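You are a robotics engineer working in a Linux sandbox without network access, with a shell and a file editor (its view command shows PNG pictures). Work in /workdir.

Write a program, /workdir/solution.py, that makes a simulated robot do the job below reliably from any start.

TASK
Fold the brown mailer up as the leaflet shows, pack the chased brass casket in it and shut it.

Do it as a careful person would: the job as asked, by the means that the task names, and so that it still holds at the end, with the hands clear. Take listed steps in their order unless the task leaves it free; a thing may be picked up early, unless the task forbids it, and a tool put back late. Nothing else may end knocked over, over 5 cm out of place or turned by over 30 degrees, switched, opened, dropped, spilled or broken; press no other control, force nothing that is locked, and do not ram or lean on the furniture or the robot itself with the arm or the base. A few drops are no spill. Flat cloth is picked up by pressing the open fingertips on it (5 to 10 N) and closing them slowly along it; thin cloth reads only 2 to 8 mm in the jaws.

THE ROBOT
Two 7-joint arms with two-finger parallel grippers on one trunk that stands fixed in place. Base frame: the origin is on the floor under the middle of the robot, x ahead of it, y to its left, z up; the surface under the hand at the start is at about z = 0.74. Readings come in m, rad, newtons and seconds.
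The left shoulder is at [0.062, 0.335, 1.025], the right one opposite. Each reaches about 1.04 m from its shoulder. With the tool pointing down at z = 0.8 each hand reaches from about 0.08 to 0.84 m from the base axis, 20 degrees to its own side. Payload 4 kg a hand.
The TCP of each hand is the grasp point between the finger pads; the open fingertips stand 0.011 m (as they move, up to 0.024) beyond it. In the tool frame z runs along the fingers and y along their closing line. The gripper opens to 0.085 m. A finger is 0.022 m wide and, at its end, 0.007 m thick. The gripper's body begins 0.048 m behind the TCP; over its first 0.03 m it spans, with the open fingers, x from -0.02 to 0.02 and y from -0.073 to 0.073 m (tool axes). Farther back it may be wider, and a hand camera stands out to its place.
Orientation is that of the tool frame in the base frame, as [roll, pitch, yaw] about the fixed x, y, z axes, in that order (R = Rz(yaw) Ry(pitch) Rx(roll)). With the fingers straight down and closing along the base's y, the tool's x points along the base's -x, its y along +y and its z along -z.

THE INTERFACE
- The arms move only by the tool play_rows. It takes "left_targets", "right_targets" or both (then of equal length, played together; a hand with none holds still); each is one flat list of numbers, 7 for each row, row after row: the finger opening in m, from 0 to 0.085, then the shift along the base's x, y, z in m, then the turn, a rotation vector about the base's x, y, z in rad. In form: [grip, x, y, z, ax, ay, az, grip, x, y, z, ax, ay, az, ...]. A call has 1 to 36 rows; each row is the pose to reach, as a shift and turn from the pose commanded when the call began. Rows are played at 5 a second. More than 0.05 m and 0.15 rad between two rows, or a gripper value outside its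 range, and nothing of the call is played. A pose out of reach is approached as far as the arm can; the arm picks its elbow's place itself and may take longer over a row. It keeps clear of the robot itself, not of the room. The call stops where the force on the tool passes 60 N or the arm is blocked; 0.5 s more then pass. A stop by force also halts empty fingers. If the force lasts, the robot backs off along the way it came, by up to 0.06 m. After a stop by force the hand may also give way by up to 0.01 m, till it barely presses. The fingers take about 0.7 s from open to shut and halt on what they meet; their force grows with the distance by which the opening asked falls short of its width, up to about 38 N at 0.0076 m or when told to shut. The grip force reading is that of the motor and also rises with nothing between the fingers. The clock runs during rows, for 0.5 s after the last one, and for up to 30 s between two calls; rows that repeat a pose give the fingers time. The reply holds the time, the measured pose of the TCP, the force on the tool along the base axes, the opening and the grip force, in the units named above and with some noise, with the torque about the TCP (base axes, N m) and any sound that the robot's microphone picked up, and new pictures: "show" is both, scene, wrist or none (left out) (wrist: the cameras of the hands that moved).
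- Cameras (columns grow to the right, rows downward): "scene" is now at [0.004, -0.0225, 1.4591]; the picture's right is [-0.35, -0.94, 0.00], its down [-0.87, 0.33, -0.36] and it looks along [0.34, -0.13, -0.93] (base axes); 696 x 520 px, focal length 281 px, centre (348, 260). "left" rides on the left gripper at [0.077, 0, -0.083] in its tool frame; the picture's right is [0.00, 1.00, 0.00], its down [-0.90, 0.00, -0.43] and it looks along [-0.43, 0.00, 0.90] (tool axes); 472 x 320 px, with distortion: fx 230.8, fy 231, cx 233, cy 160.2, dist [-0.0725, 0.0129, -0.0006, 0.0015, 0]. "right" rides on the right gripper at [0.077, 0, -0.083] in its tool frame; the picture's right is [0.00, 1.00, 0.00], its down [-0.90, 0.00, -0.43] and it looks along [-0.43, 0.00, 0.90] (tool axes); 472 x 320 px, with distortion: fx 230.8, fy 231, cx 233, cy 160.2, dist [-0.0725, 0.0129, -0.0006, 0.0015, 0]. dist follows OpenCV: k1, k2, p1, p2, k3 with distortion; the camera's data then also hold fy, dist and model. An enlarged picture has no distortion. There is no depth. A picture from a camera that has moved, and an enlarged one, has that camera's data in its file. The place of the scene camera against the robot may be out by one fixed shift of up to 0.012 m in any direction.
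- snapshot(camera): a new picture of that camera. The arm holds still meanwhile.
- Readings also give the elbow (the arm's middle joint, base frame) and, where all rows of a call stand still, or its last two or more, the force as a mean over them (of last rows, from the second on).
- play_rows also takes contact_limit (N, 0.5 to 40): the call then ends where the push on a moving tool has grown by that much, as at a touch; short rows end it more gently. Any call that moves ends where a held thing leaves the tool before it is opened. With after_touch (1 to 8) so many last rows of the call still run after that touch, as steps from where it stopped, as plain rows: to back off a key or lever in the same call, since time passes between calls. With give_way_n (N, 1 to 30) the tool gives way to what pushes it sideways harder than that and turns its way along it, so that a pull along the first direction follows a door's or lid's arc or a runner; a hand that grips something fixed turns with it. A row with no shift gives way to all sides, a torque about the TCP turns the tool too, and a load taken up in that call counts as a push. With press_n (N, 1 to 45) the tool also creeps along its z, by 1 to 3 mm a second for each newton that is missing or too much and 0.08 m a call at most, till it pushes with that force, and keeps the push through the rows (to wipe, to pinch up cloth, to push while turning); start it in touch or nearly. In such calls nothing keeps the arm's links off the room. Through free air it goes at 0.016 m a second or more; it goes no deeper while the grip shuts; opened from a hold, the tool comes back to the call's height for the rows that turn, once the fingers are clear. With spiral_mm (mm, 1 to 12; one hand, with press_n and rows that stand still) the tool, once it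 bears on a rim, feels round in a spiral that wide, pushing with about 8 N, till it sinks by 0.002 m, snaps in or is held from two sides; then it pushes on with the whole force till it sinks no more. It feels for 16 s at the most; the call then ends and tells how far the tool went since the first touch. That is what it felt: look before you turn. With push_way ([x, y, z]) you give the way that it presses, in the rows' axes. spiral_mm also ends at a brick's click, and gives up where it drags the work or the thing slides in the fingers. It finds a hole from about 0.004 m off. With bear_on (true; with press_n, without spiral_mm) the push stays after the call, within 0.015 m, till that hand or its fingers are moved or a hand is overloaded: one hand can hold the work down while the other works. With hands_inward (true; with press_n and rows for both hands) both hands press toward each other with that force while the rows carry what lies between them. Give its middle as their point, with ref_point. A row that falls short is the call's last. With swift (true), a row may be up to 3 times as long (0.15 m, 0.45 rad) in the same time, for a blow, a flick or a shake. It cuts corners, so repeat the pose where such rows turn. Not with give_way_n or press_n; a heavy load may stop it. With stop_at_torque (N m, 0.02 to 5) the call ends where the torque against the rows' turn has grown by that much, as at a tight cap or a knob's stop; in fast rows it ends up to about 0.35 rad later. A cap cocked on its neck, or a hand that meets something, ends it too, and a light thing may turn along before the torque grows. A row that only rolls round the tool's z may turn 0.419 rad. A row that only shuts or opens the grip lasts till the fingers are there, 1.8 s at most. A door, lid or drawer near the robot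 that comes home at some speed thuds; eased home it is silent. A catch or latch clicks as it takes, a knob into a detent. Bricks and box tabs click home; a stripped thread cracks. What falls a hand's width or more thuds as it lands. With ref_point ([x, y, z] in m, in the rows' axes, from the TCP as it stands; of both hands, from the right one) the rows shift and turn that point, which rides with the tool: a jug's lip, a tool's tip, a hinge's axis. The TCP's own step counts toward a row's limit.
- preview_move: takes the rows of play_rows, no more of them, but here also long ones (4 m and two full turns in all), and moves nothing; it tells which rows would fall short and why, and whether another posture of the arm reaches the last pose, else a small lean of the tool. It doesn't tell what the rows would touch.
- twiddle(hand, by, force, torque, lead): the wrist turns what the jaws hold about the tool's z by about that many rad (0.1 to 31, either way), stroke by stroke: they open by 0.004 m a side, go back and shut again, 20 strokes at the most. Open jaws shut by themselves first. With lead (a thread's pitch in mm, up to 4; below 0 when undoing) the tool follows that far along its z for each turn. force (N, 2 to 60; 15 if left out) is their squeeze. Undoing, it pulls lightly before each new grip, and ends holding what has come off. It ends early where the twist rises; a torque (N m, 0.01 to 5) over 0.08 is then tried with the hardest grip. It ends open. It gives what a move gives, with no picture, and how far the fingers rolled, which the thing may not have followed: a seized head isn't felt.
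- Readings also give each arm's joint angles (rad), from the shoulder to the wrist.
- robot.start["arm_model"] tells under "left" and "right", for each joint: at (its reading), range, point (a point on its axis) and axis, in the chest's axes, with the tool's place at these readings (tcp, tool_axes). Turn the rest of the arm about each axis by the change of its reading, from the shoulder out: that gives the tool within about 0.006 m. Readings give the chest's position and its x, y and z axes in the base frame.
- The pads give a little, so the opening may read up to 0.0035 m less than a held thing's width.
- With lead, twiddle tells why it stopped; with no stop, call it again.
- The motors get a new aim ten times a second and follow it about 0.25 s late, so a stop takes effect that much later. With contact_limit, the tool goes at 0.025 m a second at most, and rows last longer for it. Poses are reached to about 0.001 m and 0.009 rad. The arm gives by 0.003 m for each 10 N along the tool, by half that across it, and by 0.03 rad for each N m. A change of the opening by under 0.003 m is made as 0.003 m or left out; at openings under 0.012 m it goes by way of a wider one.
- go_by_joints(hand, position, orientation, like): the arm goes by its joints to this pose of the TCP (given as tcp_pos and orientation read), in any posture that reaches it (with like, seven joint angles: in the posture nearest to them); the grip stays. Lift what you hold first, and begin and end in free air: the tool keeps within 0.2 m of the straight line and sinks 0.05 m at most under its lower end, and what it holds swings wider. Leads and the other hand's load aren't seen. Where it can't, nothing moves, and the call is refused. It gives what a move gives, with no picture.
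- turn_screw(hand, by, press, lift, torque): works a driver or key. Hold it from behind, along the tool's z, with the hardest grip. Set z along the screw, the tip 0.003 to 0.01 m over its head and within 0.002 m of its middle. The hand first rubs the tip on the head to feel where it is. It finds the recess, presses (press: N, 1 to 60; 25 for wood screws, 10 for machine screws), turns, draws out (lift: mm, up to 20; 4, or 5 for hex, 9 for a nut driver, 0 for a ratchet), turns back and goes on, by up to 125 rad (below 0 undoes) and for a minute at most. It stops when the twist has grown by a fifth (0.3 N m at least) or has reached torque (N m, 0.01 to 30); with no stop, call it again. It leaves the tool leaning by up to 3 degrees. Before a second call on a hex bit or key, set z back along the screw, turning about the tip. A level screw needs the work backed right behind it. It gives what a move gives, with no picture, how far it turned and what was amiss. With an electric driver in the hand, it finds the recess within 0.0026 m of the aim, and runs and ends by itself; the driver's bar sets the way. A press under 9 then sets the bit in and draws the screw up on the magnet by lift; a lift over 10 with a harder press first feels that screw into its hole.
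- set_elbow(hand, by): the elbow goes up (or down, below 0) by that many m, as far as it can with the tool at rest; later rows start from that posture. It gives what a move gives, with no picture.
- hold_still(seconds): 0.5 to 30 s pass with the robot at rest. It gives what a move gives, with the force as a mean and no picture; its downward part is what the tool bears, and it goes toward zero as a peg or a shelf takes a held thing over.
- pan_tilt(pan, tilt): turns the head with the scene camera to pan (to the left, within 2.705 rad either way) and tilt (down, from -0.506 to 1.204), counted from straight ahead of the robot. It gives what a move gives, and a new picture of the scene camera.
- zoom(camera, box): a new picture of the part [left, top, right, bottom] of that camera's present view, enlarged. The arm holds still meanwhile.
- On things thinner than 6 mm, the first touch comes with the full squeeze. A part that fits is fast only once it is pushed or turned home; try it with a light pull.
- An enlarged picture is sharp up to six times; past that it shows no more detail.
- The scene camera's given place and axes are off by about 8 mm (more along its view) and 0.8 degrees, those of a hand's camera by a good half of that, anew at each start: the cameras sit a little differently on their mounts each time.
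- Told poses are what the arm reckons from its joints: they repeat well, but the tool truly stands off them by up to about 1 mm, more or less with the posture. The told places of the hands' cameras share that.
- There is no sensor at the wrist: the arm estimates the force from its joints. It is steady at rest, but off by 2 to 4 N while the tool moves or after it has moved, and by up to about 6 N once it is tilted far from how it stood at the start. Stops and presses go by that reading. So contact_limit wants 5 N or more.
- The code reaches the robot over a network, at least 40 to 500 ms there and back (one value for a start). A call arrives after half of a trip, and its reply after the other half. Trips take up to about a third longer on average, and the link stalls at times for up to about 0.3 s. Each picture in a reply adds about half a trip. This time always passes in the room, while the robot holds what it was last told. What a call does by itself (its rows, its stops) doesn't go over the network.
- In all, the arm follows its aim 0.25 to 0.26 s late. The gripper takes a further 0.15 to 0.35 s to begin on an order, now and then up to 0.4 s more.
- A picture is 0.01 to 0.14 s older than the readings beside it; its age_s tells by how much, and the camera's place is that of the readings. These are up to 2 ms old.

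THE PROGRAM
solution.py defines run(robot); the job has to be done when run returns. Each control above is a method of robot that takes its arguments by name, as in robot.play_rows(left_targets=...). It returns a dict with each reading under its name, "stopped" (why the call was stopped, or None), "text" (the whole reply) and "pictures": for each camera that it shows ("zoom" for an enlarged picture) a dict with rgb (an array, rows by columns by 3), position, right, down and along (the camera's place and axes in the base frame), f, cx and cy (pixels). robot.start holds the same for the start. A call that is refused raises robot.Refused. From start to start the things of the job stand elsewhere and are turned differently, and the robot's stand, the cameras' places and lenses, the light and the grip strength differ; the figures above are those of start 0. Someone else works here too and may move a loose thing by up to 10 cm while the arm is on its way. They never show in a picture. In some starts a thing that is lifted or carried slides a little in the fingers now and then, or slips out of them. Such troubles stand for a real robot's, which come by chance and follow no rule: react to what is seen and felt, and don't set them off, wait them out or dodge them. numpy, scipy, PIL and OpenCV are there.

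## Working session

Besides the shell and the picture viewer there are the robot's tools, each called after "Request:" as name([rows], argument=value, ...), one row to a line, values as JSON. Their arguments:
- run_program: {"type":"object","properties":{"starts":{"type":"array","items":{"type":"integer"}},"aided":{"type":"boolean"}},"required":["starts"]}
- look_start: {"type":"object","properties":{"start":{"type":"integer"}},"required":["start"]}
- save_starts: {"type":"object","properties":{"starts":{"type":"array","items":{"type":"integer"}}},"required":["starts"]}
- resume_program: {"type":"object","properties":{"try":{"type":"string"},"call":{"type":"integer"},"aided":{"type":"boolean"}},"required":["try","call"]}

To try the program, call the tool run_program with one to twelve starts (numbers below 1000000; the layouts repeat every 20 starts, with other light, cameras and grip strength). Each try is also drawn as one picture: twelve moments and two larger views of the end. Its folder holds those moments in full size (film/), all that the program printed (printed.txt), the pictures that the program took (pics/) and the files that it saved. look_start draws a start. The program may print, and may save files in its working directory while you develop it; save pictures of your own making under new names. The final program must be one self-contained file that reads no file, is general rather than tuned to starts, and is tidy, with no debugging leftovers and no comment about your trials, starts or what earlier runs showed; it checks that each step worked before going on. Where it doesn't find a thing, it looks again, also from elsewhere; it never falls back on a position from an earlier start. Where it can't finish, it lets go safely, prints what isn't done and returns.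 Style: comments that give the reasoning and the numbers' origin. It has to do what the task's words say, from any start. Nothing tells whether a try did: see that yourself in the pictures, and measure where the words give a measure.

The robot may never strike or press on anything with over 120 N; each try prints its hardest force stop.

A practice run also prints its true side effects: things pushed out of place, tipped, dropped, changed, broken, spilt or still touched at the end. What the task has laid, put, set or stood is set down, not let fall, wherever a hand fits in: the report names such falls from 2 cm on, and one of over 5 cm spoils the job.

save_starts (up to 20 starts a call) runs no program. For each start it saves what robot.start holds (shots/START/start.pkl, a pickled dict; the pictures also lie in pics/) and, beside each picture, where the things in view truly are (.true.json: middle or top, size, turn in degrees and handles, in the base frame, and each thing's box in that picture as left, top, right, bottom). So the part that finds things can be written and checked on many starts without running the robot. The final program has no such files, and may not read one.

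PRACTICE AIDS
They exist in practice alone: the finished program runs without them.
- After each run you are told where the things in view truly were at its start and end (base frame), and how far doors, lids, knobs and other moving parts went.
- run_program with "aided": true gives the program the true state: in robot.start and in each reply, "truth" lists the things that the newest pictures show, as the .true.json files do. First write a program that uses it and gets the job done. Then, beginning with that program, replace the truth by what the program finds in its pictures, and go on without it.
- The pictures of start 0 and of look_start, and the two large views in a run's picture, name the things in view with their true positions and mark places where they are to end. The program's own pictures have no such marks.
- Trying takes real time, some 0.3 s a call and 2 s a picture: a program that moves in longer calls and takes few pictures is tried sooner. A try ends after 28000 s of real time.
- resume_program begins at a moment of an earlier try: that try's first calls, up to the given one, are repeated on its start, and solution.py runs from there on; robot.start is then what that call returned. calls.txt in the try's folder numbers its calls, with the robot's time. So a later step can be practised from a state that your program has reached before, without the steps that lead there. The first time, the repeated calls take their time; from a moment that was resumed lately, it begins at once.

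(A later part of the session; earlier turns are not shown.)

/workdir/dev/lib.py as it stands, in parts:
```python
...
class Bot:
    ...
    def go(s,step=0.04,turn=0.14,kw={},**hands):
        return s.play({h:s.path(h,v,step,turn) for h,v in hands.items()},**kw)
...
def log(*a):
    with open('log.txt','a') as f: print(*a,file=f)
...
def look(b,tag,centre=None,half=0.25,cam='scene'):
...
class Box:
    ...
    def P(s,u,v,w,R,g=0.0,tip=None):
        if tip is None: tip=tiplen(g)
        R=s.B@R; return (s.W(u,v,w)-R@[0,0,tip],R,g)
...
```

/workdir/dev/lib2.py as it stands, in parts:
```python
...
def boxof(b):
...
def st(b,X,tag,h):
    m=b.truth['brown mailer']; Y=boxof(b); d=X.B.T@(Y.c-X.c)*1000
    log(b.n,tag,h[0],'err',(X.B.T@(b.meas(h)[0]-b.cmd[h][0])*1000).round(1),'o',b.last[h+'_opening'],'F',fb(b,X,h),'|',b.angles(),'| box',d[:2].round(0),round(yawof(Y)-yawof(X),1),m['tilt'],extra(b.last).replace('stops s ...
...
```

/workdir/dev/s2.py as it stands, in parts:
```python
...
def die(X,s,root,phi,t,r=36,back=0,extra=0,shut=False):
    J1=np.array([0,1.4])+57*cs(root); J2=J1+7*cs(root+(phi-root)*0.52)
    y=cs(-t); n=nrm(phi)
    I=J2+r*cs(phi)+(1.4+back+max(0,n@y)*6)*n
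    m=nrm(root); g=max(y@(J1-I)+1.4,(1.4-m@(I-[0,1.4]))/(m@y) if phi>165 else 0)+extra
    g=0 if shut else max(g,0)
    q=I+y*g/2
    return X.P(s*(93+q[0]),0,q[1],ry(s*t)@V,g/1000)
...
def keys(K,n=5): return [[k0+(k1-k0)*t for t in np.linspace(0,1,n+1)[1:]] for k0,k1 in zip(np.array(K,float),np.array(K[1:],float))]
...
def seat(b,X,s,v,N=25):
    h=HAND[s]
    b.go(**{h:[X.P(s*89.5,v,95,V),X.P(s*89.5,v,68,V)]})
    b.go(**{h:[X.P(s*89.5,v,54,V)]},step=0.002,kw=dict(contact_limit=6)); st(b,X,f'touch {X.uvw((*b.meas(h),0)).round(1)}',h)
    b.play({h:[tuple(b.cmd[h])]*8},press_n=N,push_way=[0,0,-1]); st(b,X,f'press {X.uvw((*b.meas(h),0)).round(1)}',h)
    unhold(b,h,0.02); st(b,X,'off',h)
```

```bash
cd /workdir; cat dev/st.py dev/s2.py dev/s3.py dev/r.py; cat dev/show.sh dev/mk.sh
```

```text
UL=frame([0,0,-1],[1,0,0])
HAND={1:'right',-1:'left'}
def tip(pose): return pose[0]+pose[1]@[0,0,tiplen(pose[2])]
def reach(b,h,pose,n=2,cap=0.016):
    for k in range(n):
        e=tip(pose)-tip((*b.meas(h),pose[2]))
        if np.linalg.norm(e)<0.0012: break
        off=b.cmd[h][0]-pose[0]+1.25*e
        off*=min(1,cap/np.linalg.norm(off))
        b.go(**{h:[(pose[0]+off,*pose[1:])]},step=0.004)
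def unhold(b,h,dz=0.03):
    b.go(**{h:[(b.cmd[h][0]+[0,0,dz],*b.cmd[h][1:])]},step=0.01); sync(b,h)
def edge_up(b,h,f,lens,rel,n=10):
    L=sum(lens); w0=fric(b,h,f,lens,rel,n=n); top=chain(lens,rel)[0][1]
    b.go(**{h:[f.at(L+7,top-5,10),f.at(L+7,10,12),f.at(L+7,w0+1.5,12)]},step=0.012); st(b,f.X,'free',h)
    b.go(**{h:[f.at(L-7,w0+1.5,12)]},step=0.003); st(b,f.X,'touch',h)
def overfold(b,X,h,H,n,R0,a0,a1=158,t=25,r=48):
    def wall(a):
        q=np.array([0,1.4])+r*cs(a)+(1.4+7*abs(np.sin(D(a+t))))*nrm(a)
        return tipat(X,H,n,q,rv(np.cross([0,0,1],[*n,0])*D(t))@R0)
    b.go(**{h:[wall(a) for a in np.linspace(a0,a1,16)]},step=0.008); st(b,X,'over',h)
    reach(b,h,wall(a1),3,0.022); st(b,X,'reach',h)
    b.call('hold_still',seconds=8); st(b,X,'held',h)
    b.go(**{h:[wall(a) for a in np.linspace(a1,65,8)[1:]]},step=0.012); st(b,X,'free',h)
def break_front(b,X):
    Rh=rx(25)@V
    hold(b,X,'left',0,-62,Rh,N=35)
    f=Flap(X,(0,54),(0,1),U); h='right'; lens=(57,104.5,50)
    b.go(right=[f.at(218,100,7)])
    edge_up(b,h,f,lens,(11,20,8))
    def pose(be,BW,L,TF,t,s,d):
        q,a=chain((108,*lens),(be,BW,L,TF),start=(-108,1.4))
        return f.at(*(q-s*cs(max(a,90-t))+1.4*nrm(a)-[d,0]),t)
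    key=np.array([(0,0,5,0,12,14,4),(0,12,20,9,25,14,3),(10,12,20,5,25,22,0),(25,12,20,3,22,27,0),(44,12,20,3,15,27,0)],float)
    for k0,k1 in zip(key,key[1:]):
        b.go(right=[pose(*(k0+(k1-k0)*t)) for t in np.linspace(0,1,9)[1:]],step=0.015); st(b,X,f'tip {k1[0]}',h)
    b.call('hold_still',seconds=1); look(b,'tipped',half=0.3); log(jn(b))
    b.go(right=[pose(30,8,15,3,15,25,0),pose(18,4,10,0,10,15,0),pose(15,3,10,0,5,0,-20)],step=0.02); st(b,X,'free',h)
    b.go(left=[X.P(0,-62,25,Rh)],step=0.003); sync(b,'left'); st(b,X,'down',h)
def back_wall(b,X):
    hold(b,X,'left',0,-20,rx(25)@V,N=35)
    f=Flap(X,(0,54),(0,1),U); h='right'; lens=(57,104.5,50)
    b.go(right=[f.at(220,110,7),f.at(220,8,15),f.at(216,3,25)],step=0.025)
    b.go(right=[f.at(180,3,25)],step=0.004,kw=dict(contact_limit=5)); st(b,X,f'touch {fuvw(X,b.cmd[h],1).round(1)}',h)
    r0=fuvw(X,b.cmd[h],1)[1]-54
    pts=[]
    for L in np.linspace(13,55,28):
        q,a=chain(lens,(np.interp(L,[13,20,35,55],[0,12,30,62]),L,np.interp(L,[13,20,55],[0,9,10])))
        t=25; s=np.interp(L,[15,35],[25,27]); d=np.interp(L,[15,35],[4,0])
        pts.append(f.at(*(q-s*cs(max(a,90-t))+1.4*nrm(a)-[d,0]),t))
    b.go(right=pts+pts[-1:]*5,step=0.015); st(b,X,'push2',h)
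    at=lambda v,w,t: X.P(0,v,w,rx(-t)@U,0)
    b.go(right=[f.at(*(190*cs(80)),20),f.at(*(232*cs(68)),10),at(245,190,5),at(250,45,15)],step=0.025)
    b.go(right=[at(180,35,25),at(130,35,25)],step=0.015)
    overfold(b,X,h,(0,54),(0,1),U,55,143)
    b.go(right=[at(170,45,25),at(200,150,10),X.P(230,150,200,U),X.P(250,0,200,V)]); unhold(b,'left'); st(b,X,'done',h)
def shove(b,X,d):
    h='left'
    R=rx(15)@V
    b.go(left=[X.P(0,0,40,R,0),X.P(0,10,30,R,0.08),X.P(0,30,8,R,0.08)])
    b.go(left=[X.P(0,42+d,8,R,0.08)],step=0.008); b.go(left=[X.P(0,10+d,20,R,0.08),X.P(0,d-10,100,V,0.05)]); st(b,X,'shoved',h)
def front_wall(b,X):
    h='left'; at=lambda r,w,t: X.P(-45,-54-r,w,rx(t)@UL,0)
    b.go(left=[X.P(-100,-110,120,V,0.0),at(75,100,10)])
    Rh=ry(30)@V
    b.go(right=[X.P(120,0,120,Rh),X.P(-10,18,70,Rh)])
    hold(b,X,'right',-10,18,Rh,N=35); log(jn(b))
    b.go(left=[at(72,9,20)],step=0.02); st(b,X,'round',h)
    overfold(b,X,h,(-45,-54),(0,-1),UL,20,148); log(jn(b))
    b.go(left=[at(50,60,15),at(50,120,10),X.P(-160,-100,150,V)]); unhold(b,'right')
def ang(b,n): return b.truth[n].get('now',0)
SD={1:'right',-1:'left'}; END={1:'back',-1:'front'}
def touch(P,n,R,depth=18):
    """tip centre of the shut fingers that touch, with their last `depth` mm, the plane through P with normal n"""
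    pts=np.array([(x,y*(7+6*z/30),-z) for x in (-11,11) for y in (-1,1) for z in (0,depth)])@R.T
    return P+n*(1.4-(pts@n).min())
def ear(b,X,s,e,a1=144,r=34,hgt=28):
    """s: side, e: +1 back, -1 front"""
    h=HAND[s]; B0=ang(b,END[e]+' wall')
    def at(a,back=0,up=0):
        B=np.interp(a,[a0,60,110,150],[B0,B0*.3+57,76,70]); R=rx(8)@ry(s*16)@V
        d=np.array([0,e*np.cos(D(B)),np.sin(D(B))]); m=np.array([0,-e*np.sin(D(B)),np.cos(D(B))]); uu=np.array([s,0,0.]); r=np.interp(a,[0,95,145],[44,27,36])
        P=np.array([s*90,e*54,1.4])+hgt*d+r*(np.cos(D(a))*uu+np.sin(D(a))*m); n=np.sin(D(a))*uu-np.cos(D(a))*m
        return X.P(*(touch(P,n,R)+back*n+[0,0,up]),R)
    a0=ang(b,f'{SD[s]} {END[e]} ear'); p=X.uvw(at(a0,6))
    R=X.B.T@at(a0)[1]; b.go(**{h:[X.P(s*172,e*40,80,R),X.P(s*165,p[1],p[2],R),at(a0,5)]}); st(b,X,'at ear',h); log(jn(b))
    b.go(**{h:[at(a) for a in np.linspace(a0,90,14)]},step=0.012); st(b,X,'90',h)
    b.go(**{h:[at(a) for a in np.linspace(90,a1,8)]},step=0.012); st(b,X,'ear',h)
    b.call('hold_still',seconds=3); st(b,X,'held',h)
    b.go(**{h:[at(a) for a in np.linspace(a1,65,7)[1:]]+[X.P(s*170,e*20,70,ry(16*s)@V)]},step=0.015); st(b,X,'free',h)
def ears(b,X,s):
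    o=HAND[-s]; Rh=ry(-12*s)@V
    b.go(**{HAND[s]:[X.P(s*170,-20,130,ry(10*s)@V)]})
    b.go(**{o:[X.P(-s*120,-10,120,Rh),X.P(-s*25,0,90,Rh)]})
    hold(b,X,o,-s*25,0,Rh,N=38)
    ear(b,X,s,1); ear(b,boxof(b),s,-1)
    b.go(**{HAND[s]:[X.P(s*170,-20,130,ry(10*s)@V)]})
    if s<0: unhold(b,o); b.go(**{o:[X.P(-s*25,0,100,Rh),X.P(-s*200,-20,130,Rh)]})
def upright(b,X,s,e,B1=93,keep=False):
    h=HAND[s]; B0=ang(b,END[e]+' wall'); a=ang(b,f'{SD[s]} {END[e]} ear')
    def at(B,g,a,up=0):
        d=np.array([0,e*np.cos(D(B)),np.sin(D(B))]); m=np.array([0,-e*np.sin(D(B)),np.cos(D(B))])
        P=np.array([s*(90+30*np.cos(D(a))),e*54,1.4])+(36+up)*d+30*m
        return X.P(*P,rx(e*(B-80))@V,g)
    b.go(**{h:[at(B0,.025,a,50),at(B0,.025,a)]},step=0.02)
    b.go(**{h:[at(B0,0,a)]*3}); st(b,X,'pinch',h)
    b.go(**{h:[at(B,0,np.interp(B,[B0,B1],[a,88])) for B in np.linspace(B0,B1,8)]+[at(B1,0,88)]*5}); st(b,X,'up',h)
    if keep: return lambda: b.go(**{h:[at(B1,0.02,88)]*3+[at(B1,0.02,88,45)]},step=0.02)
    b.go(**{h:[at(B1,0.02,88)]*3+[at(B1,0.02,88,45)]},step=0.02); st(b,X,'let go',h)
SL=(57,7,56.4)
def side_lift(b,X,s):
    h=HAND[s]; f=Flap(X,(93*s,0),(s,0),V); rel=(8,24,24)
    b.go(**{h:[f.at(127,100,7)]})
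    w0=fric(b,h,f,SL,rel,n=8); top=chain(SL,rel)[0]
    b.call('hold_still',seconds=1.5); st(b,X,'held',h)
    b.go(**{h:[f.at(128,top[1]-5,10),f.at(128,10,12),f.at(128,w0+2,12)]},step=0.012); st(b,X,'free',h)
    def pose(root,phi,t,sd,g=0.05):
        q,a=chain(SL,(root,(phi-root)/2,(phi-root)/2))
        return f.at(*(q-sd*cs(max(a,90-t))+1.4*nrm(a)),t,g)
    b.go(**{h:[pose(3,20,14,20)]},step=0.004); st(b,X,'under',h)
    b.go(**{h:[pose(np.interp(p,[20,75],[3,10]),p,15,22) for p in np.linspace(20,75,14)]},step=0.01); st(b,X,'raised',h)
    def grip(root,phi,g=0.0):
        q,a=chain(SL,(root,(phi-root)/2,(phi-root)/2),back=22)
        return X.P(s*(93+q[0]),0,q[1],ry(s*(90-phi))@V,g)
    b.go(**{h:[grip(10,75,0.012),grip(10,75)]+[grip(10,75)]*3},step=0.006); st(b,X,'pinched',h)
    for r0,r1 in ((10,50),(50,93)):
        b.go(**{h:[grip(r,np.interp(r,[10,93],[75,108])) for r in np.linspace(r0,r1,10)]},step=0.01); st(b,X,'root',h)
    b.call('hold_still',seconds=3); st(b,X,'held',h)
    b.go(**{h:[grip(r,np.interp(r,[10,93],[75,108])) for r in np.linspace(93,62,6)]},step=0.01)
    p=grip(62,96,0.03); b.go(**{h:[p]*3+[(p[0]+[0,0,0.04],*p[1:])]}); st(b,X,'let go',h)
def die(X,s,root,phi,t,r=36,back=0,extra=0,shut=False):
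    J1=np.array([0,1.4])+57*cs(root); J2=J1+7*cs(root+(phi-root)*0.52)
    y=cs(-t); n=nrm(phi)
    I=J2+r*cs(phi)+(1.4+back+max(0,n@y)*6)*n
    m=nrm(root); g=max(y@(J1-I)+1.4,(1.4-m@(I-[0,1.4]))/(m@y) if phi>165 else 0)+extra
    g=0 if shut else max(g,0)
    q=I+y*g/2
    return X.P(s*(93+q[0]),0,q[1],ry(s*t)@V,g/1000)
def sideang(b,s):
    root=ang(b,SD[s]+' outer wall'); return root,root+ang(b,SD[s]+' wall top')+ang(b,SD[s]+' inner wall')
def keys(K,n=5): return [[k0+(k1-k0)*t for t in np.linspace(0,1,n+1)[1:]] for k0,k1 in zip(np.array(K,float),np.array(K[1:],float))]
def preroll(b,X,s):
    h=HAND[s]; root,phi=49,75
    def at(root,phi,r,back=0):
        R=ry(s*15)@V; J2=np.array([0,1.4])+57*cs(root)+7*cs((root+phi)/2); q=J2+r*cs(phi); n=nrm(phi); n=np.array([s*n[0],0,n[1]])
        return X.P(*(touch(np.array([s*(93+q[0]),0,q[1]]),n,R,depth=12)+back*n),R)
    p=at(root,phi,40,8); b.go(**{h:[(p[0]+[0,0,0.05],*p[1:]),p]}); st(b,X,'behind',h)
    for ks in keys([(root,phi,40),(88,115,38),(91,160,40),(91,200,44),(90,228,48)],7):
        b.go(**{h:[at(*k) for k in ks]},step=0.012); st(b,X,f'pre {ks[-1]}',h)
    b.call('hold_still',seconds=3); st(b,X,'held',h)
    b.go(**{h:[at(88,195,42),at(75,165,42),at(60,135,42),at(55,120,42,10)]},step=0.012); st(b,X,'free',h)
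def roll(b,X,s):
    h=HAND[s]; root,phi=50,128
    b.go(**{h:[die(X,s,root,phi,25,46,back=10,extra=15)]}); st(b,X,'behind',h)
    for ks in keys([(root,phi,25,46,10,15),(65,165,28,48,0,5),(80,185,28,48,0,0),(88,200,25,46,0,0),(89,220,18,44,0,0),(89,240,10,42,0,0),(89,258,3,41,0,0),(89,268,0,40,0,0)]):
        b.go(**{h:[die(X,s,*k) for k in ks]},step=0.01); st(b,X,f'die {ks[-1][:2]} g={b.cmd[h][2]:.4f}',h)
    p=X.P(s*89.5,0,18,V,0); b.go(**{h:[p]*5}); st(b,X,'pinch',h)
    log('CALL',b.n)
    b.go(**{h:[X.P(s*89.5,0,12,V,0)]},step=0.002); st(b,X,'down',h)
    b.go(**{h:[X.P(s*89.5,0,16,V,0.03)]*4+[X.P(s*89.5,0,100,V,0.03)]}); st(b,X,'let go',h)
def seat(b,X,s,v,N=25):
    h=HAND[s]
    b.go(**{h:[X.P(s*89.5,v,95,V),X.P(s*89.5,v,68,V)]})
    b.go(**{h:[X.P(s*89.5,v,54,V)]},step=0.002,kw=dict(contact_limit=6)); st(b,X,f'touch {X.uvw((*b.meas(h),0)).round(1)}',h)
    b.play({h:[tuple(b.cmd[h])]*8},press_n=N,push_way=[0,0,-1]); st(b,X,f'press {X.uvw((*b.meas(h),0)).round(1)}',h)
    unhold(b,h,0.02); st(b,X,'off',h)
def casket(b,X):
    c=b.truth['chased brass casket']; h='left'; yaw=c['yaw']
    goal=X.B@UL; d=(yaw-yawof(X)+90)%180-90; R=rz(d)@goal; p=np.array([*c['centre'][:2],0.74])
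    def at(p,w,R,g): return (p+[0,0,w/1000+tiplen(0.052)],R,g)
    b.go(left=[at(p,120,R,0.08)]); log(jn(b),c)
    b.go(left=[at(p,14,R,0.08)],step=0.02)
    b.go(left=[at(p,14,R,0.04)]*5); log('grip',b.last['left_opening'],b.last['left_grasp_force'])
    b.go(left=[at(p,90,R,0.04)],step=0.02); b.call('hold_still',seconds=1); log('lifted',rd(b,h))
    q=X.W(0,0,0)
    b.go(left=[at(q,90,goal,0.04),at(q,25,goal,0.04)],step=0.02); st(b,X,'over',h)
    b.go(left=[at(q,12,goal,0.04)],step=0.003,kw=dict(contact_limit=5)); st(b,X,'down',h)
    p,R,_=b.cmd[h]; b.go(left=[(p,R,0.064)]*4+[(p+[0,0,0.07],R,0.064)],step=0.02); st(b,X,'out',h)
def run(robot):
    b=Bot(robot); look(b,'begin',centre=[0.44,-0.13,0.74]); X=boxof(b); Rh=ry(11)@V
    preroll(b,X,-1); X=boxof(b); log('CALL',b.n)
    roll(b,X,-1); X=boxof(b); log(jn(b))
    seat(b,X,-1,0,35); unhold(b,'right'); b.go(right=[X.P(26,0,100,Rh),X.P(200,-20,150,V)],left=[X.P(-90,0,100,V),X.P(-150,-100,150,V)]); look(b,'end'); log('CALL',b.n)
    X=boxof(b); casket(b,X); b.go(left=[X.P(-200,-20,150,V)]); look(b,'packed'); log(b.truth['chased brass casket'])
#!/bin/bash
# show.sh glob cols scale [first last]
cd /workdir; d=$(ls -d runs/* | sort -V | tail -1); echo $d; cat $d/log.txt; [ -n "$1" ] && python3 dev/tools.py last "$@"; date
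#!/bin/bash
cd /workdir; cat dev/lib.py "$@" > solution.py
```

```bash
cd /workdir; cat runs/038_start0/log.txt | grep -v OFF | sed 's/ [lr] err .* F / F/' | cut -c1-220
```

```text
2 begin BW=89 FW=88 LBE=85 LFE=84 LIW=6 LLW=-1 LWT=19 L=-16 RFE=89 RIW=87 RLW=-1 ROW=90 RWT=93 [0.447, -0.134, 0.741] -85.0 0
3 behind F[ 0.8 -0.3  0.5] | BW=89 FW=88 LBE=85 LFE=84 LIW=6 LLW=-1 LOW=49 LWT=19 L=-16 RFE=89 RIW=87 ROW=90 RWT=93 | box [-0.  0.] -0.1 0 
4 pre [ 88. 115.  38.] F[-0.2 -0.6 -0.2] | BW=89 FW=88 LBE=89 LFE=89 LIW=7 LLW=-1 LOW=85 LWT=24 L=-16 RFE=89 RIW=87 ROW=90 RWT=93 | box [-0.  0.] -0.1 0 
5 pre [ 91. 160.  40.] F[-0.7  0.9  1.4] | BW=89 FW=88 LBE=90 LFE=90 LIW=16 LLW=-1 LOW=90 LWT=51 L=-16 RFE=89 RIW=87 ROW=90 RWT=93 | box [-0.  0.] -0.1 0 
6 pre [ 91. 200.  44.] F[-0.  -0.3  1.9] | BW=89 FW=88 LBE=90 LFE=90 LIW=15 LLW=-1 LOW=90 LWT=87 L=-16 RFE=89 RIW=87 ROW=90 RWT=93 | box [-0.  0.] -0.1 0 
7 pre [ 90. 228.  48.] F[1.9 0.1 4.7] | BW=89 FW=88 LBE=90 LFE=90 LIW=35 LLW=-1 LOW=90 LWT=100 L=-16 RFE=89 RIW=87 ROW=90 RWT=93 | box [-0.  0.] -0.1 0 
8 held F[1.8 0.3 4.4] | BW=89 FW=88 LBE=90 LFE=90 LIW=35 LLW=-1 LOW=90 LWT=100 L=-16 RFE=89 RIW=87 ROW=90 RWT=93 | box [-0.  0.] -0.1 0 
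9 free F[ 1.1 -0.6 -1. ] | BW=89 FW=88 LBE=86 LFE=85 LIW=17 LLW=-1 LOW=52 LWT=57 L=-16 RFE=89 RIW=87 ROW=90 RWT=93 | box [-0.  0.] -0.1 0 
CALL 9
10 behind F[ 0.4  0.2 -0.7] | BW=89 FW=88 LBE=86 LFE=85 LIW=17 LLW=-1 LOW=51 LWT=57 L=-16 RFE=89 RIW=87 ROW=90 RWT=93 | box [0. 0.] 0.0 0 
11 die [ 65. 165.] g=0.0592 F[-1.   0.1  1.3] | BW=89 FW=88 LBE=87 LFE=86 LIW=22 LLW=-1 LOW=62 LWT=78 L=-16 RFE=89 RIW=87 ROW=90 RWT=93 | box [0. 0.] 0.0 0 
12 die [ 80. 185.] g=0.0566 F[-0.4  0.6  0.9] | BW=89 FW=88 LBE=88 LFE=88 LIW=22 LLW=-1 LOW=78 LWT=81 L=-16 RFE=89 RIW=87 ROW=90 RWT=93 | box [0. 0.] 0.0 0 
13 die [ 88. 200.] g=0.0549 F[-0.3 -0.6  1. ] | BW=89 FW=88 LBE=89 LFE=89 LIW=27 LLW=-1 LOW=84 LWT=84 L=-16 RFE=89 RIW=87 ROW=90 RWT=93 | box [0. 0.] 0.0 0 
14 die [ 89. 220.] g=0.0439 F[ 0.9 -0.7  2.9] | BW=89 FW=88 LBE=89 LFE=89 LIW=30 LLW=-1 LOW=89 LWT=98 L=-16 RFE=89 RIW=87 ROW=90 RWT=93 | box [0. 0.] 0.0 0 
15 die [ 89. 240.] g=0.0302 F[3.5 0.3 1.6] | BW=89 FW=88 LBE=89 LFE=89 LIW=50 LLW=-1 LOW=89 LWT=98 L=-16 RFE=89 RIW=87 ROW=90 RWT=93 | box [0. 0.] 0.0 0 
16 die [ 89. 258.] g=0.0176 F[4.  0.5 2.9] | BW=89 FW=88 LBE=89 LFE=89 LIW=62 LLW=-1 LOW=89 LWT=98 L=-16 RFE=89 RIW=87 ROW=90 RWT=93 | box [0. 0.] 0.0 0 
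17 die [ 89. 268.] g=0.0112 F[7.1 1.1 2. ] | BW=89 FW=88 LBE=89 LFE=89 LIW=66 LLW=-1 LOW=89 LWT=96 L=-16 RFE=89 RIW=87 ROW=90 RWT=93 | box [0. 0.] 0.0 0 
18 pinch F[6.9 1.2 2.5] | BW=89 FW=88 LBE=89 LFE=89 LIW=68 LLW=-1 LOW=89 LWT=94 L=-16 RFE=89 RIW=87 ROW=90 RWT=93 | box [0. 0.] 0.0 0 
CALL 18
19 down F[ 1.4 -2.6 15.3] | BW=89 FW=88 LBE=89 LFE=89 LIW=81 LLW=-1 LOW=89 LWT=85 L=-16 RFE=89 RIW=87 ROW=90 RWT=93 | box [0. 0.] 0.0 0 
20 let go F[ 0.2 -0.1 -1.2] | BW=89 FW=88 LBE=86 LFE=85 LIW=43 LLW=-1 LOW=52 LWT=58 L=-16 RFE=89 RIW=87 ROW=90 RWT=93 | box [0. 0.] 0.0 0 
JL[ 0.53  0.75 -0.44  1.45  0.35  1.02  2.  ] eL[0.31 0.19 1.33] JR[-0.23  0.84 -0.73  1.97  0.7   0.53  2.32] eR[ 0.36 -0.41  1.31]
22 touch [-90.2  -0.3  59.6] F[ 0.6 -0.1  2. ] | BW=89 FW=88 LBE=85 LFE=85 LIW=51 LLW=-1 LOW=50 LWT=68 L=-16 RFE=89 RIW=87 ROW=90 RWT=93 | box [-0.  0.] 0.0 0 stopped in row 8 (left hand): the force on the tool changed b
23 press [-89.   -0.5  58.7] F[-6.7 -6.4 34.4] | BW=89 FW=88 LBE=91 LFE=92 LIW=58 LLW=-1 LOW=51 LWT=62 L=-16 RFE=89 RIW=87 ROW=90 RWT=93 | box [-0.  0.] 0.0 0 
24 off F[ 1.7 -0.3  2.3] | BW=89 FW=88 LBE=85 LFE=85 LIW=58 LLW=-1 LOW=50 LWT=62 L=-16 RFE=90 RIW=87 ROW=90 RWT=93 | box [-0.  0.] 0.0 0 
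27 end FW=88 LBE=85 LFE=85 LIW=43 LLW=-1 LOW=50 LWT=58 L=-16 RFE=90 RIW=87 RLW=-1 ROW=90 RWT=93 [0.448, -0.134, 0.741] -85.0 0
CALL 27
JL[ 0.6   0.54  0.3   1.72 -0.2   0.91 -0.29] eL[0.24 0.21 1.38] JR[-0.71  0.55 -1.    1.88  0.54  1.01  2.7 ] eR[ 0.22 -0.48  1.39] {'name': 'chased brass casket', 'centre': [0.482, 0.148, 0.756], 'size': [0.092, 0.052,
grip 0.052 38.0
lifted l p[0.4821 0.1472 0.8507] F[-0.3 -0.5 -2.3] o0.052
33 over F[ 0.9 -0.8 -0.5] | BW=89 FW=88 LBE=86 LFE=85 LIW=43 LLW=-2 LOW=52 LWT=58 L=-16 RFE=90 RIW=87 ROW=90 RWT=93 | box [3. 5.] -4.7 0 
34 down F[ 0.4 -0.1  0.6] | BW=89 FW=88 LBE=86 LFE=85 LIW=43 LOW=52 LWT=58 L=-16 RFE=90 RIW=87 RLW=-1 ROW=90 RWT=93 | box [3. 5.] -4.7 0 stopped in row 5 (left hand): the force on the tool changed by as much as was asked
35 out F[ 0.8 -1.2 -1.3] | BW=89 FW=88 LBE=85 LFE=85 LIW=43 LLW=-2 L=-16 RFE=90 RIW=87 RLW=-1 ROW=90 RWT=93 | box [3. 8.] -4.5 0 
37 packed LBE=85 LFE=85 LIW=43 LLW=-2 LOW=52 LWT=58 L=-16 RFE=90 RIW=87 RLW=-1 ROW=90 RWT=93 [0.456, -0.136, 0.741] -89.0 0
{'name': 'chased brass casket', 'centre': [0.451, -0.133, 0.759], 'size': [0.092, 0.052, 0.031], 'yaw': 95.0, 'tilt': 0, 'foot_top_z': [0.743, 0.774]}
```

View /workdir/pics/leaf.png

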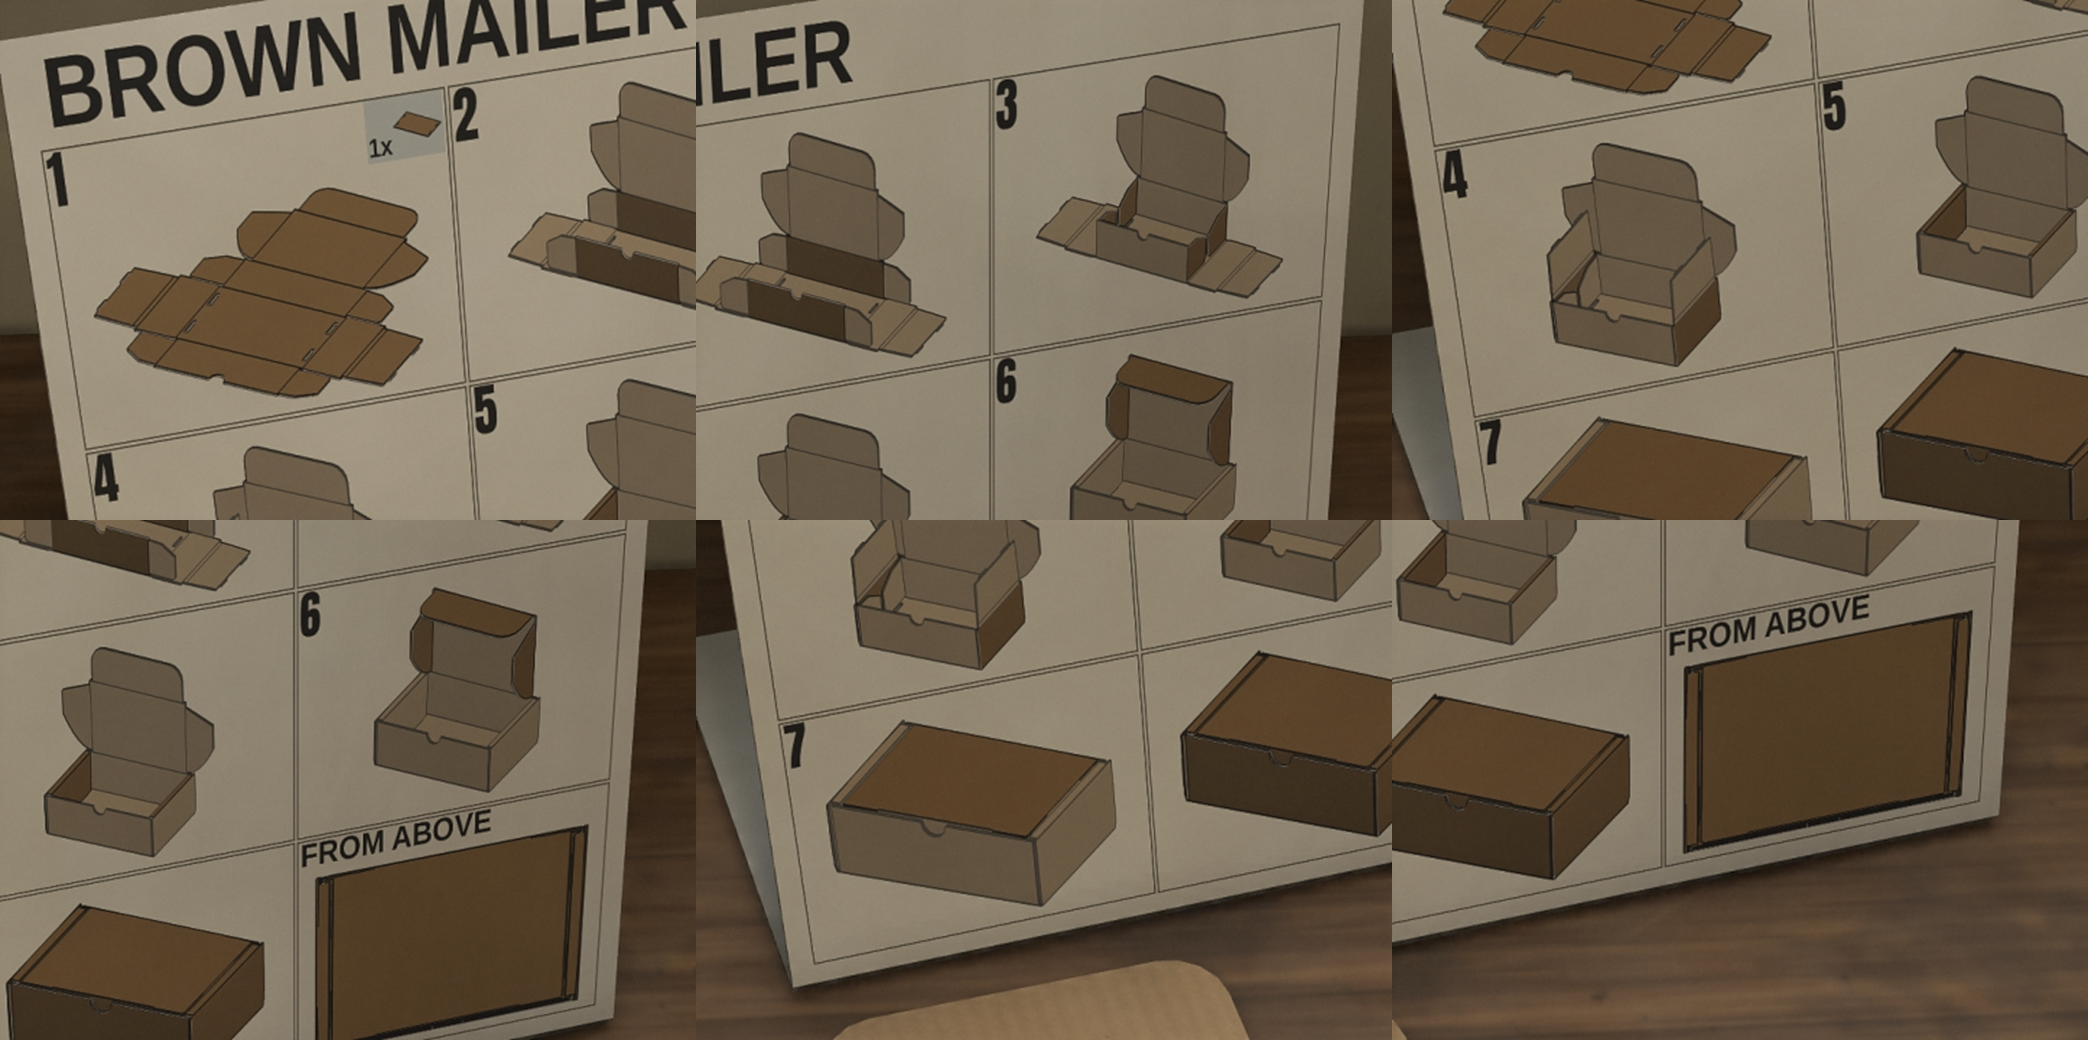

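```bash
cd /workdir; grep -E "^(1[4-9]|20) " runs/038_start0/log.txt | cut -c1-150; echo; tail -30 runs/035_start0/log.txt | grep -v OFF | cut -c1-210
```

```text
14 die [ 89. 220.] g=0.0439 l err [-0.4 -0.6  0.2] o 0.0424 F [ 0.9 -0.7  2.9] | BW=89 FW=88 LBE=89 LFE=89 LIW=30 LLW=-1 LOW=89 LWT=98 L=-16 RFE=89 RI
15 die [ 89. 240.] g=0.0302 l err [-0.4  0.   0.5] o 0.0304 F [3.5 0.3 1.6] | BW=89 FW=88 LBE=89 LFE=89 LIW=50 LLW=-1 LOW=89 LWT=98 L=-16 RFE=89 RIW=8
16 die [ 89. 258.] g=0.0176 l err [ 1.7 -0.4  1.8] o 0.0224 F [4.  0.5 2.9] | BW=89 FW=88 LBE=89 LFE=89 LIW=62 LLW=-1 LOW=89 LWT=98 L=-16 RFE=89 RIW=8
17 die [ 89. 268.] g=0.0112 l err [ 4.8 -0.4  2.5] o 0.0216 F [7.1 1.1 2. ] | BW=89 FW=88 LBE=89 LFE=89 LIW=66 LLW=-1 LOW=89 LWT=96 L=-16 RFE=89 RIW=8
18 pinch l err [ 4.3 -0.4  2.8] o 0.0212 F [6.9 1.2 2.5] | BW=89 FW=88 LBE=89 LFE=89 LIW=68 LLW=-1 LOW=89 LWT=94 L=-16 RFE=89 RIW=87 ROW=90 RWT=93 | b
19 down l err [ 3.2 -0.7  9.4] o 0.0189 F [ 1.4 -2.6 15.3] | BW=89 FW=88 LBE=89 LFE=89 LIW=81 LLW=-1 LOW=89 LWT=85 L=-16 RFE=89 RIW=87 ROW=90 RWT=93 |
20 let go l err [-1.3  0.1 -0.1] o 0.0304 F [ 0.2 -0.1 -1.2] | BW=89 FW=88 LBE=86 LFE=85 LIW=43 LLW=-1 LOW=52 LWT=58 L=-16 RFE=89 RIW=87 ROW=90 RWT=93

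95 let go r err [ 0.2 -0.5  0. ] o 0.03 F [ 0.1  0.4 -0.6] | BW=71 FW=84 LBE=80 LFE=82 L=-16 RBE=80 RFE=83 RIW=22 RLW=-2 ROW=50 RWT=9 | box [1. 0.] -0.3 0 
96 lifted BW=71 FW=84 LBE=80 LFE=82 L=-16 RBE=80 RFE=83 RIW=22 RLW=-2 ROW=50 RWT=9 [0.44, -0.134, 0.741] -90.0 0
CALL 96
100 pinch l err [-0.2  0.1  0.2] o 0.0032 F [-1.7 -0.2  0.4] | BW=71 LBE=89 LFE=82 LLW=-1 L=-16 RBE=80 RFE=83 RIW=22 RLW=-2 RWT=9 | box [-4.  1.] 1.4 0 
101 up l err [-0.3 -0.2  0.9] o 0.0032 F [ 0.2 -0.1  1.2] | BW=91 FW=84 LBE=88 LFE=82 LLW=-1 L=-16 RFE=83 RIW=22 RLW=-2 RWT=9 | box [0. 2.] 2.2 0 
CALL 101
102 behind r err [ 0.  -0.4  0.2] o 0.0 F [-1.1  0.   0.6] | BW=91 LBE=88 LFE=82 LLW=-1 L=-16 RFE=83 RIW=22 RLW=-2 ROW=48 RWT=9 | box [-0.  1.] 0.5 0 
103 pre [ 88. 115.  38.] r err [-0.  -0.6  0.6] o 0.0 F [ 0.3 -0.  -0.1] | BW=91 LBE=88 LFE=82 LLW=-1 L=-16 RBE=89 RFE=88 RIW=25 RLW=-2 ROW=83 RWT=11 | box [0. 1.] 0.3 0 
104 pre [ 91. 160.  40.] r err [-0.1 -0.8  0.6] o 0.0 F [1.7 0.3 1.9] | BW=91 LBE=88 LFE=82 LLW=-1 L=-16 RBE=90 RFE=90 RIW=46 RLW=-2 ROW=90 RWT=24 | box [-1.  0.] 0.0 0 
105 pre [ 91. 200.  44.] r err [-0.3 -0.4  0.7] o 0.0 F [-1.9  0.1  2.5] | BW=91 FW=83 LBE=88 LFE=82 LLW=-1 L=-16 RBE=90 RFE=90 RIW=51 ROW=90 RWT=54 | box [-0.  0.] 0.1 0 
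106 pre [ 90. 228.  48.] r err [-0.2 -0.2  0.6] o 0.0 F [-2.3 -0.3  3.2] | BW=91 FW=83 LBE=88 LFE=82 LLW=-1 RBE=90 RFE=90 RIW=53 RLW=-2 ROW=90 RWT=83 | box [0. 0.] 0.1 0 
107 held r err [ 0.  -0.2  0.6] o 0.0 F [-1.7 -0.3  3. ] | BW=91 FW=83 LBE=88 LFE=82 LLW=-1 RBE=90 RFE=89 RIW=51 RLW=-2 ROW=90 RWT=85 | box [0. 0.] 0.1 0 
108 free r err [-0.6 -0.6  0.6] o 0.0 F [-1.2 -1.5  0.9] | BW=91 LBE=88 LFE=82 LLW=-1 L=-16 RBE=87 RFE=83 RIW=28 RLW=-2 ROW=51 RWT=47 | box [-0.  1.] 0.4 0 
CALL 108
109 behind r err [-0.2 -1.   0.6] o 0.0528 F [-1.5 -2.3 -0.1] | BW=91 LBE=88 LFE=82 LLW=-1 L=-16 RBE=87 RFE=83 RIW=28 RLW=-2 ROW=51 RWT=47 | box [ 0. -0.] 0.0 0 
110 die [ 65. 165.] g=0.0592 r err [-0.1 -0.6  0.5] o 0.0592 F [ 0.2 -0.6  1.4] | BW=91 LBE=88 LFE=82 LLW=-1 L=-16 RBE=88 RFE=84 RIW=36 RLW=-2 ROW=62 RWT=65 | box [0. 0.] 0.3 0 
111 die [ 80. 185.] g=0.0566 r err [ 0.5 -0.4  0.2] o 0.0564 F [ 0.5 -1.   1.6] | BW=91 FW=83 LBE=88 LFE=82 LLW=-1 RBE=89 RFE=87 RIW=36 RLW=-2 ROW=80 RWT=66 | box [0. 0.] 0.0 0 
112 die [ 88. 200.] g=0.0549 r err [ 0.2 -1.   0.8] o 0.0549 F [ 0.5 -0.8  0.5] | BW=91 FW=83 LBE=88 LFE=82 LLW=-1 RBE=89 RFE=89 RIW=39 RLW=-2 ROW=86 RWT=70 | box [-0. -0.] -0.0 0 
114 die [ 89. 220.] g=0.0439 r err [ 0.3 -0.7  0.6] o 0.0445 F [ 0.1 -1.3  0.2] | BW=91 FW=83 LBE=88 LFE=82 LLW=-1 RBE=89 RFE=89 RIW=47 RLW=-2 ROW=87 RWT=81 | box [-0. -0.] -0.0 0 
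115 die [ 89. 240.] g=0.0302 r err [-0.3 -0.8  1.2] o 0.03 F [ 0.1 -0.4  2.2] | BW=91 FW=83 LBE=88 LFE=82 LLW=-1 RBE=89 RFE=89 RIW=61 RLW=-2 ROW=88 RWT=87 | box [-1. -1.] -0.5 0 
117 die [ 89. 258.] g=0.0176 r err [-0.2 -0.2  1.7] o 0.0204 F [-1.1 -1.2  2.6] | BW=91 FW=83 LBE=88 LFE=82 LLW=-1 RBE=89 RFE=89 RIW=75 RLW=-2 ROW=89 RWT=89 | box [ 0. -0.] -0.0 0 
118 die [ 89. 268.] g=0.0112 r err [-2.2  0.   2.7] o 0.0172 F [-2.2 -2.   4.9] | BW=91 FW=84 LBE=88 LFE=82 LLW=-1 RBE=89 RFE=89 RIW=89 RLW=-2 ROW=89 RWT=79 | box [ 0. -0.] 0.1 0 
119 pinch r err [ 0.3 -0.1  3.4] o 0.0092 F [ 0.5 -1.4  7.9] | BW=91 FW=84 LBE=88 LFE=82 LLW=-1 RBE=90 RFE=90 RIW=110 RLW=-2 ROW=90 RWT=70 | box [-1.  0.] -0.0 0 
CALL 120
121 down r err [ 0.1 -0.1  9.3] o 0.0092 F [ 1.3 -4.2 20.7] | BW=91 FW=84 LBE=88 LFE=82 LLW=-1 RBE=90 RFE=90 RIW=110 RLW=-2 ROW=90 RWT=70 | box [-1.  0.] -0.0 0 
122 let go r err [ 0.  -1.   0.4] o 0.0304 F [ 0.2  0.1 -2.1] | BW=91 LBE=86 LFE=82 LLW=-1 RBE=90 RFE=90 RIW=106 RLW=-2 ROW=90 RWT=73 | box [2. 3.] 2.1 0 
124 rolled BW=91 LBE=86 LFE=82 LLW=-1 RBE=90 RFE=90 RIW=106 RLW=-2 ROW=90 RWT=73 [0.446, -0.136, 0.742] -85.0 0
126 free BW=91 LBE=80 LFE=82 LLW=-1 L=-16 RBE=90 RFE=90 RIW=106 RLW=-2 ROW=90 RWT=73 [0.446, -0.136, 0.741] -85.0 0
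CALL 126
```

```bash
cd /workdir
cat > dev/r.py <<'E'
def run(robot):
    b=Bot(robot); look(b,'begin',centre=[0.44,-0.13,0.74]); X=boxof(b); s=-1; h='left'
    root,phi=50,128
    b.go(**{h:[die(X,s,root,phi,25,46,back=10,extra=15)]}); st(b,X,'behind',h)
    for ks in keys([(root,phi,25,46,10,15),(65,165,28,48,0,5),(80,185,28,48,0,0),(88,200,25,48,0,0),(89,220,18,50,0,0),(89,240,10,50,0,0),(89,252,4,50,0,0)]):
        b.go(**{h:[die(X,s,*k) for k in ks]},step=0.01); st(b,X,f'die {ks[-1][:2]} g={b.cmd[h][2]:.4f}',h)
    log('CALL',b.n)
    for k in range(4):
        o=b.last[h+'_opening']
        p=X.P(s*(94.4-o*500),0,10,V,0); b.go(**{h:[p]*5}); st(b,X,'pinch',h)
        o=b.last[h+'_opening']
        p=X.P(s*(94.4-o*500),0,10,V,0); b.go(**{h:[p]*3}); st(b,X,'pinch',h)
        if b.last[h+'_opening']<0.012: break
        b.go(**{h:[X.P(s*(94.4-o*500),0,3,V,0)]},step=0.002); st(b,X,'down',h)
        b.go(**{h:[X.P(s*(94.4-o*500),0,13,V,0)]},step=0.002); st(b,X,'up',h)
        o=b.last[h+'_opening']+0.008
        b.go(**{h:[X.P(s*(94.4-o*500),0,10,V,o)]*3}); st(b,X,'open',h)
    b.go(**{h:[X.P(s*89.5,0,12,V,0.03)]*4+[X.P(s*89.5,0,100,V,0.03)]}); st(b,X,'let go',h)
    seat(b,X,-1,0,35)
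E
dev/mk.sh dev/lib2.py dev/kin.py dev/st.py dev/s2.py dev/s3.py dev/r.py
```

```text
(no output)
```

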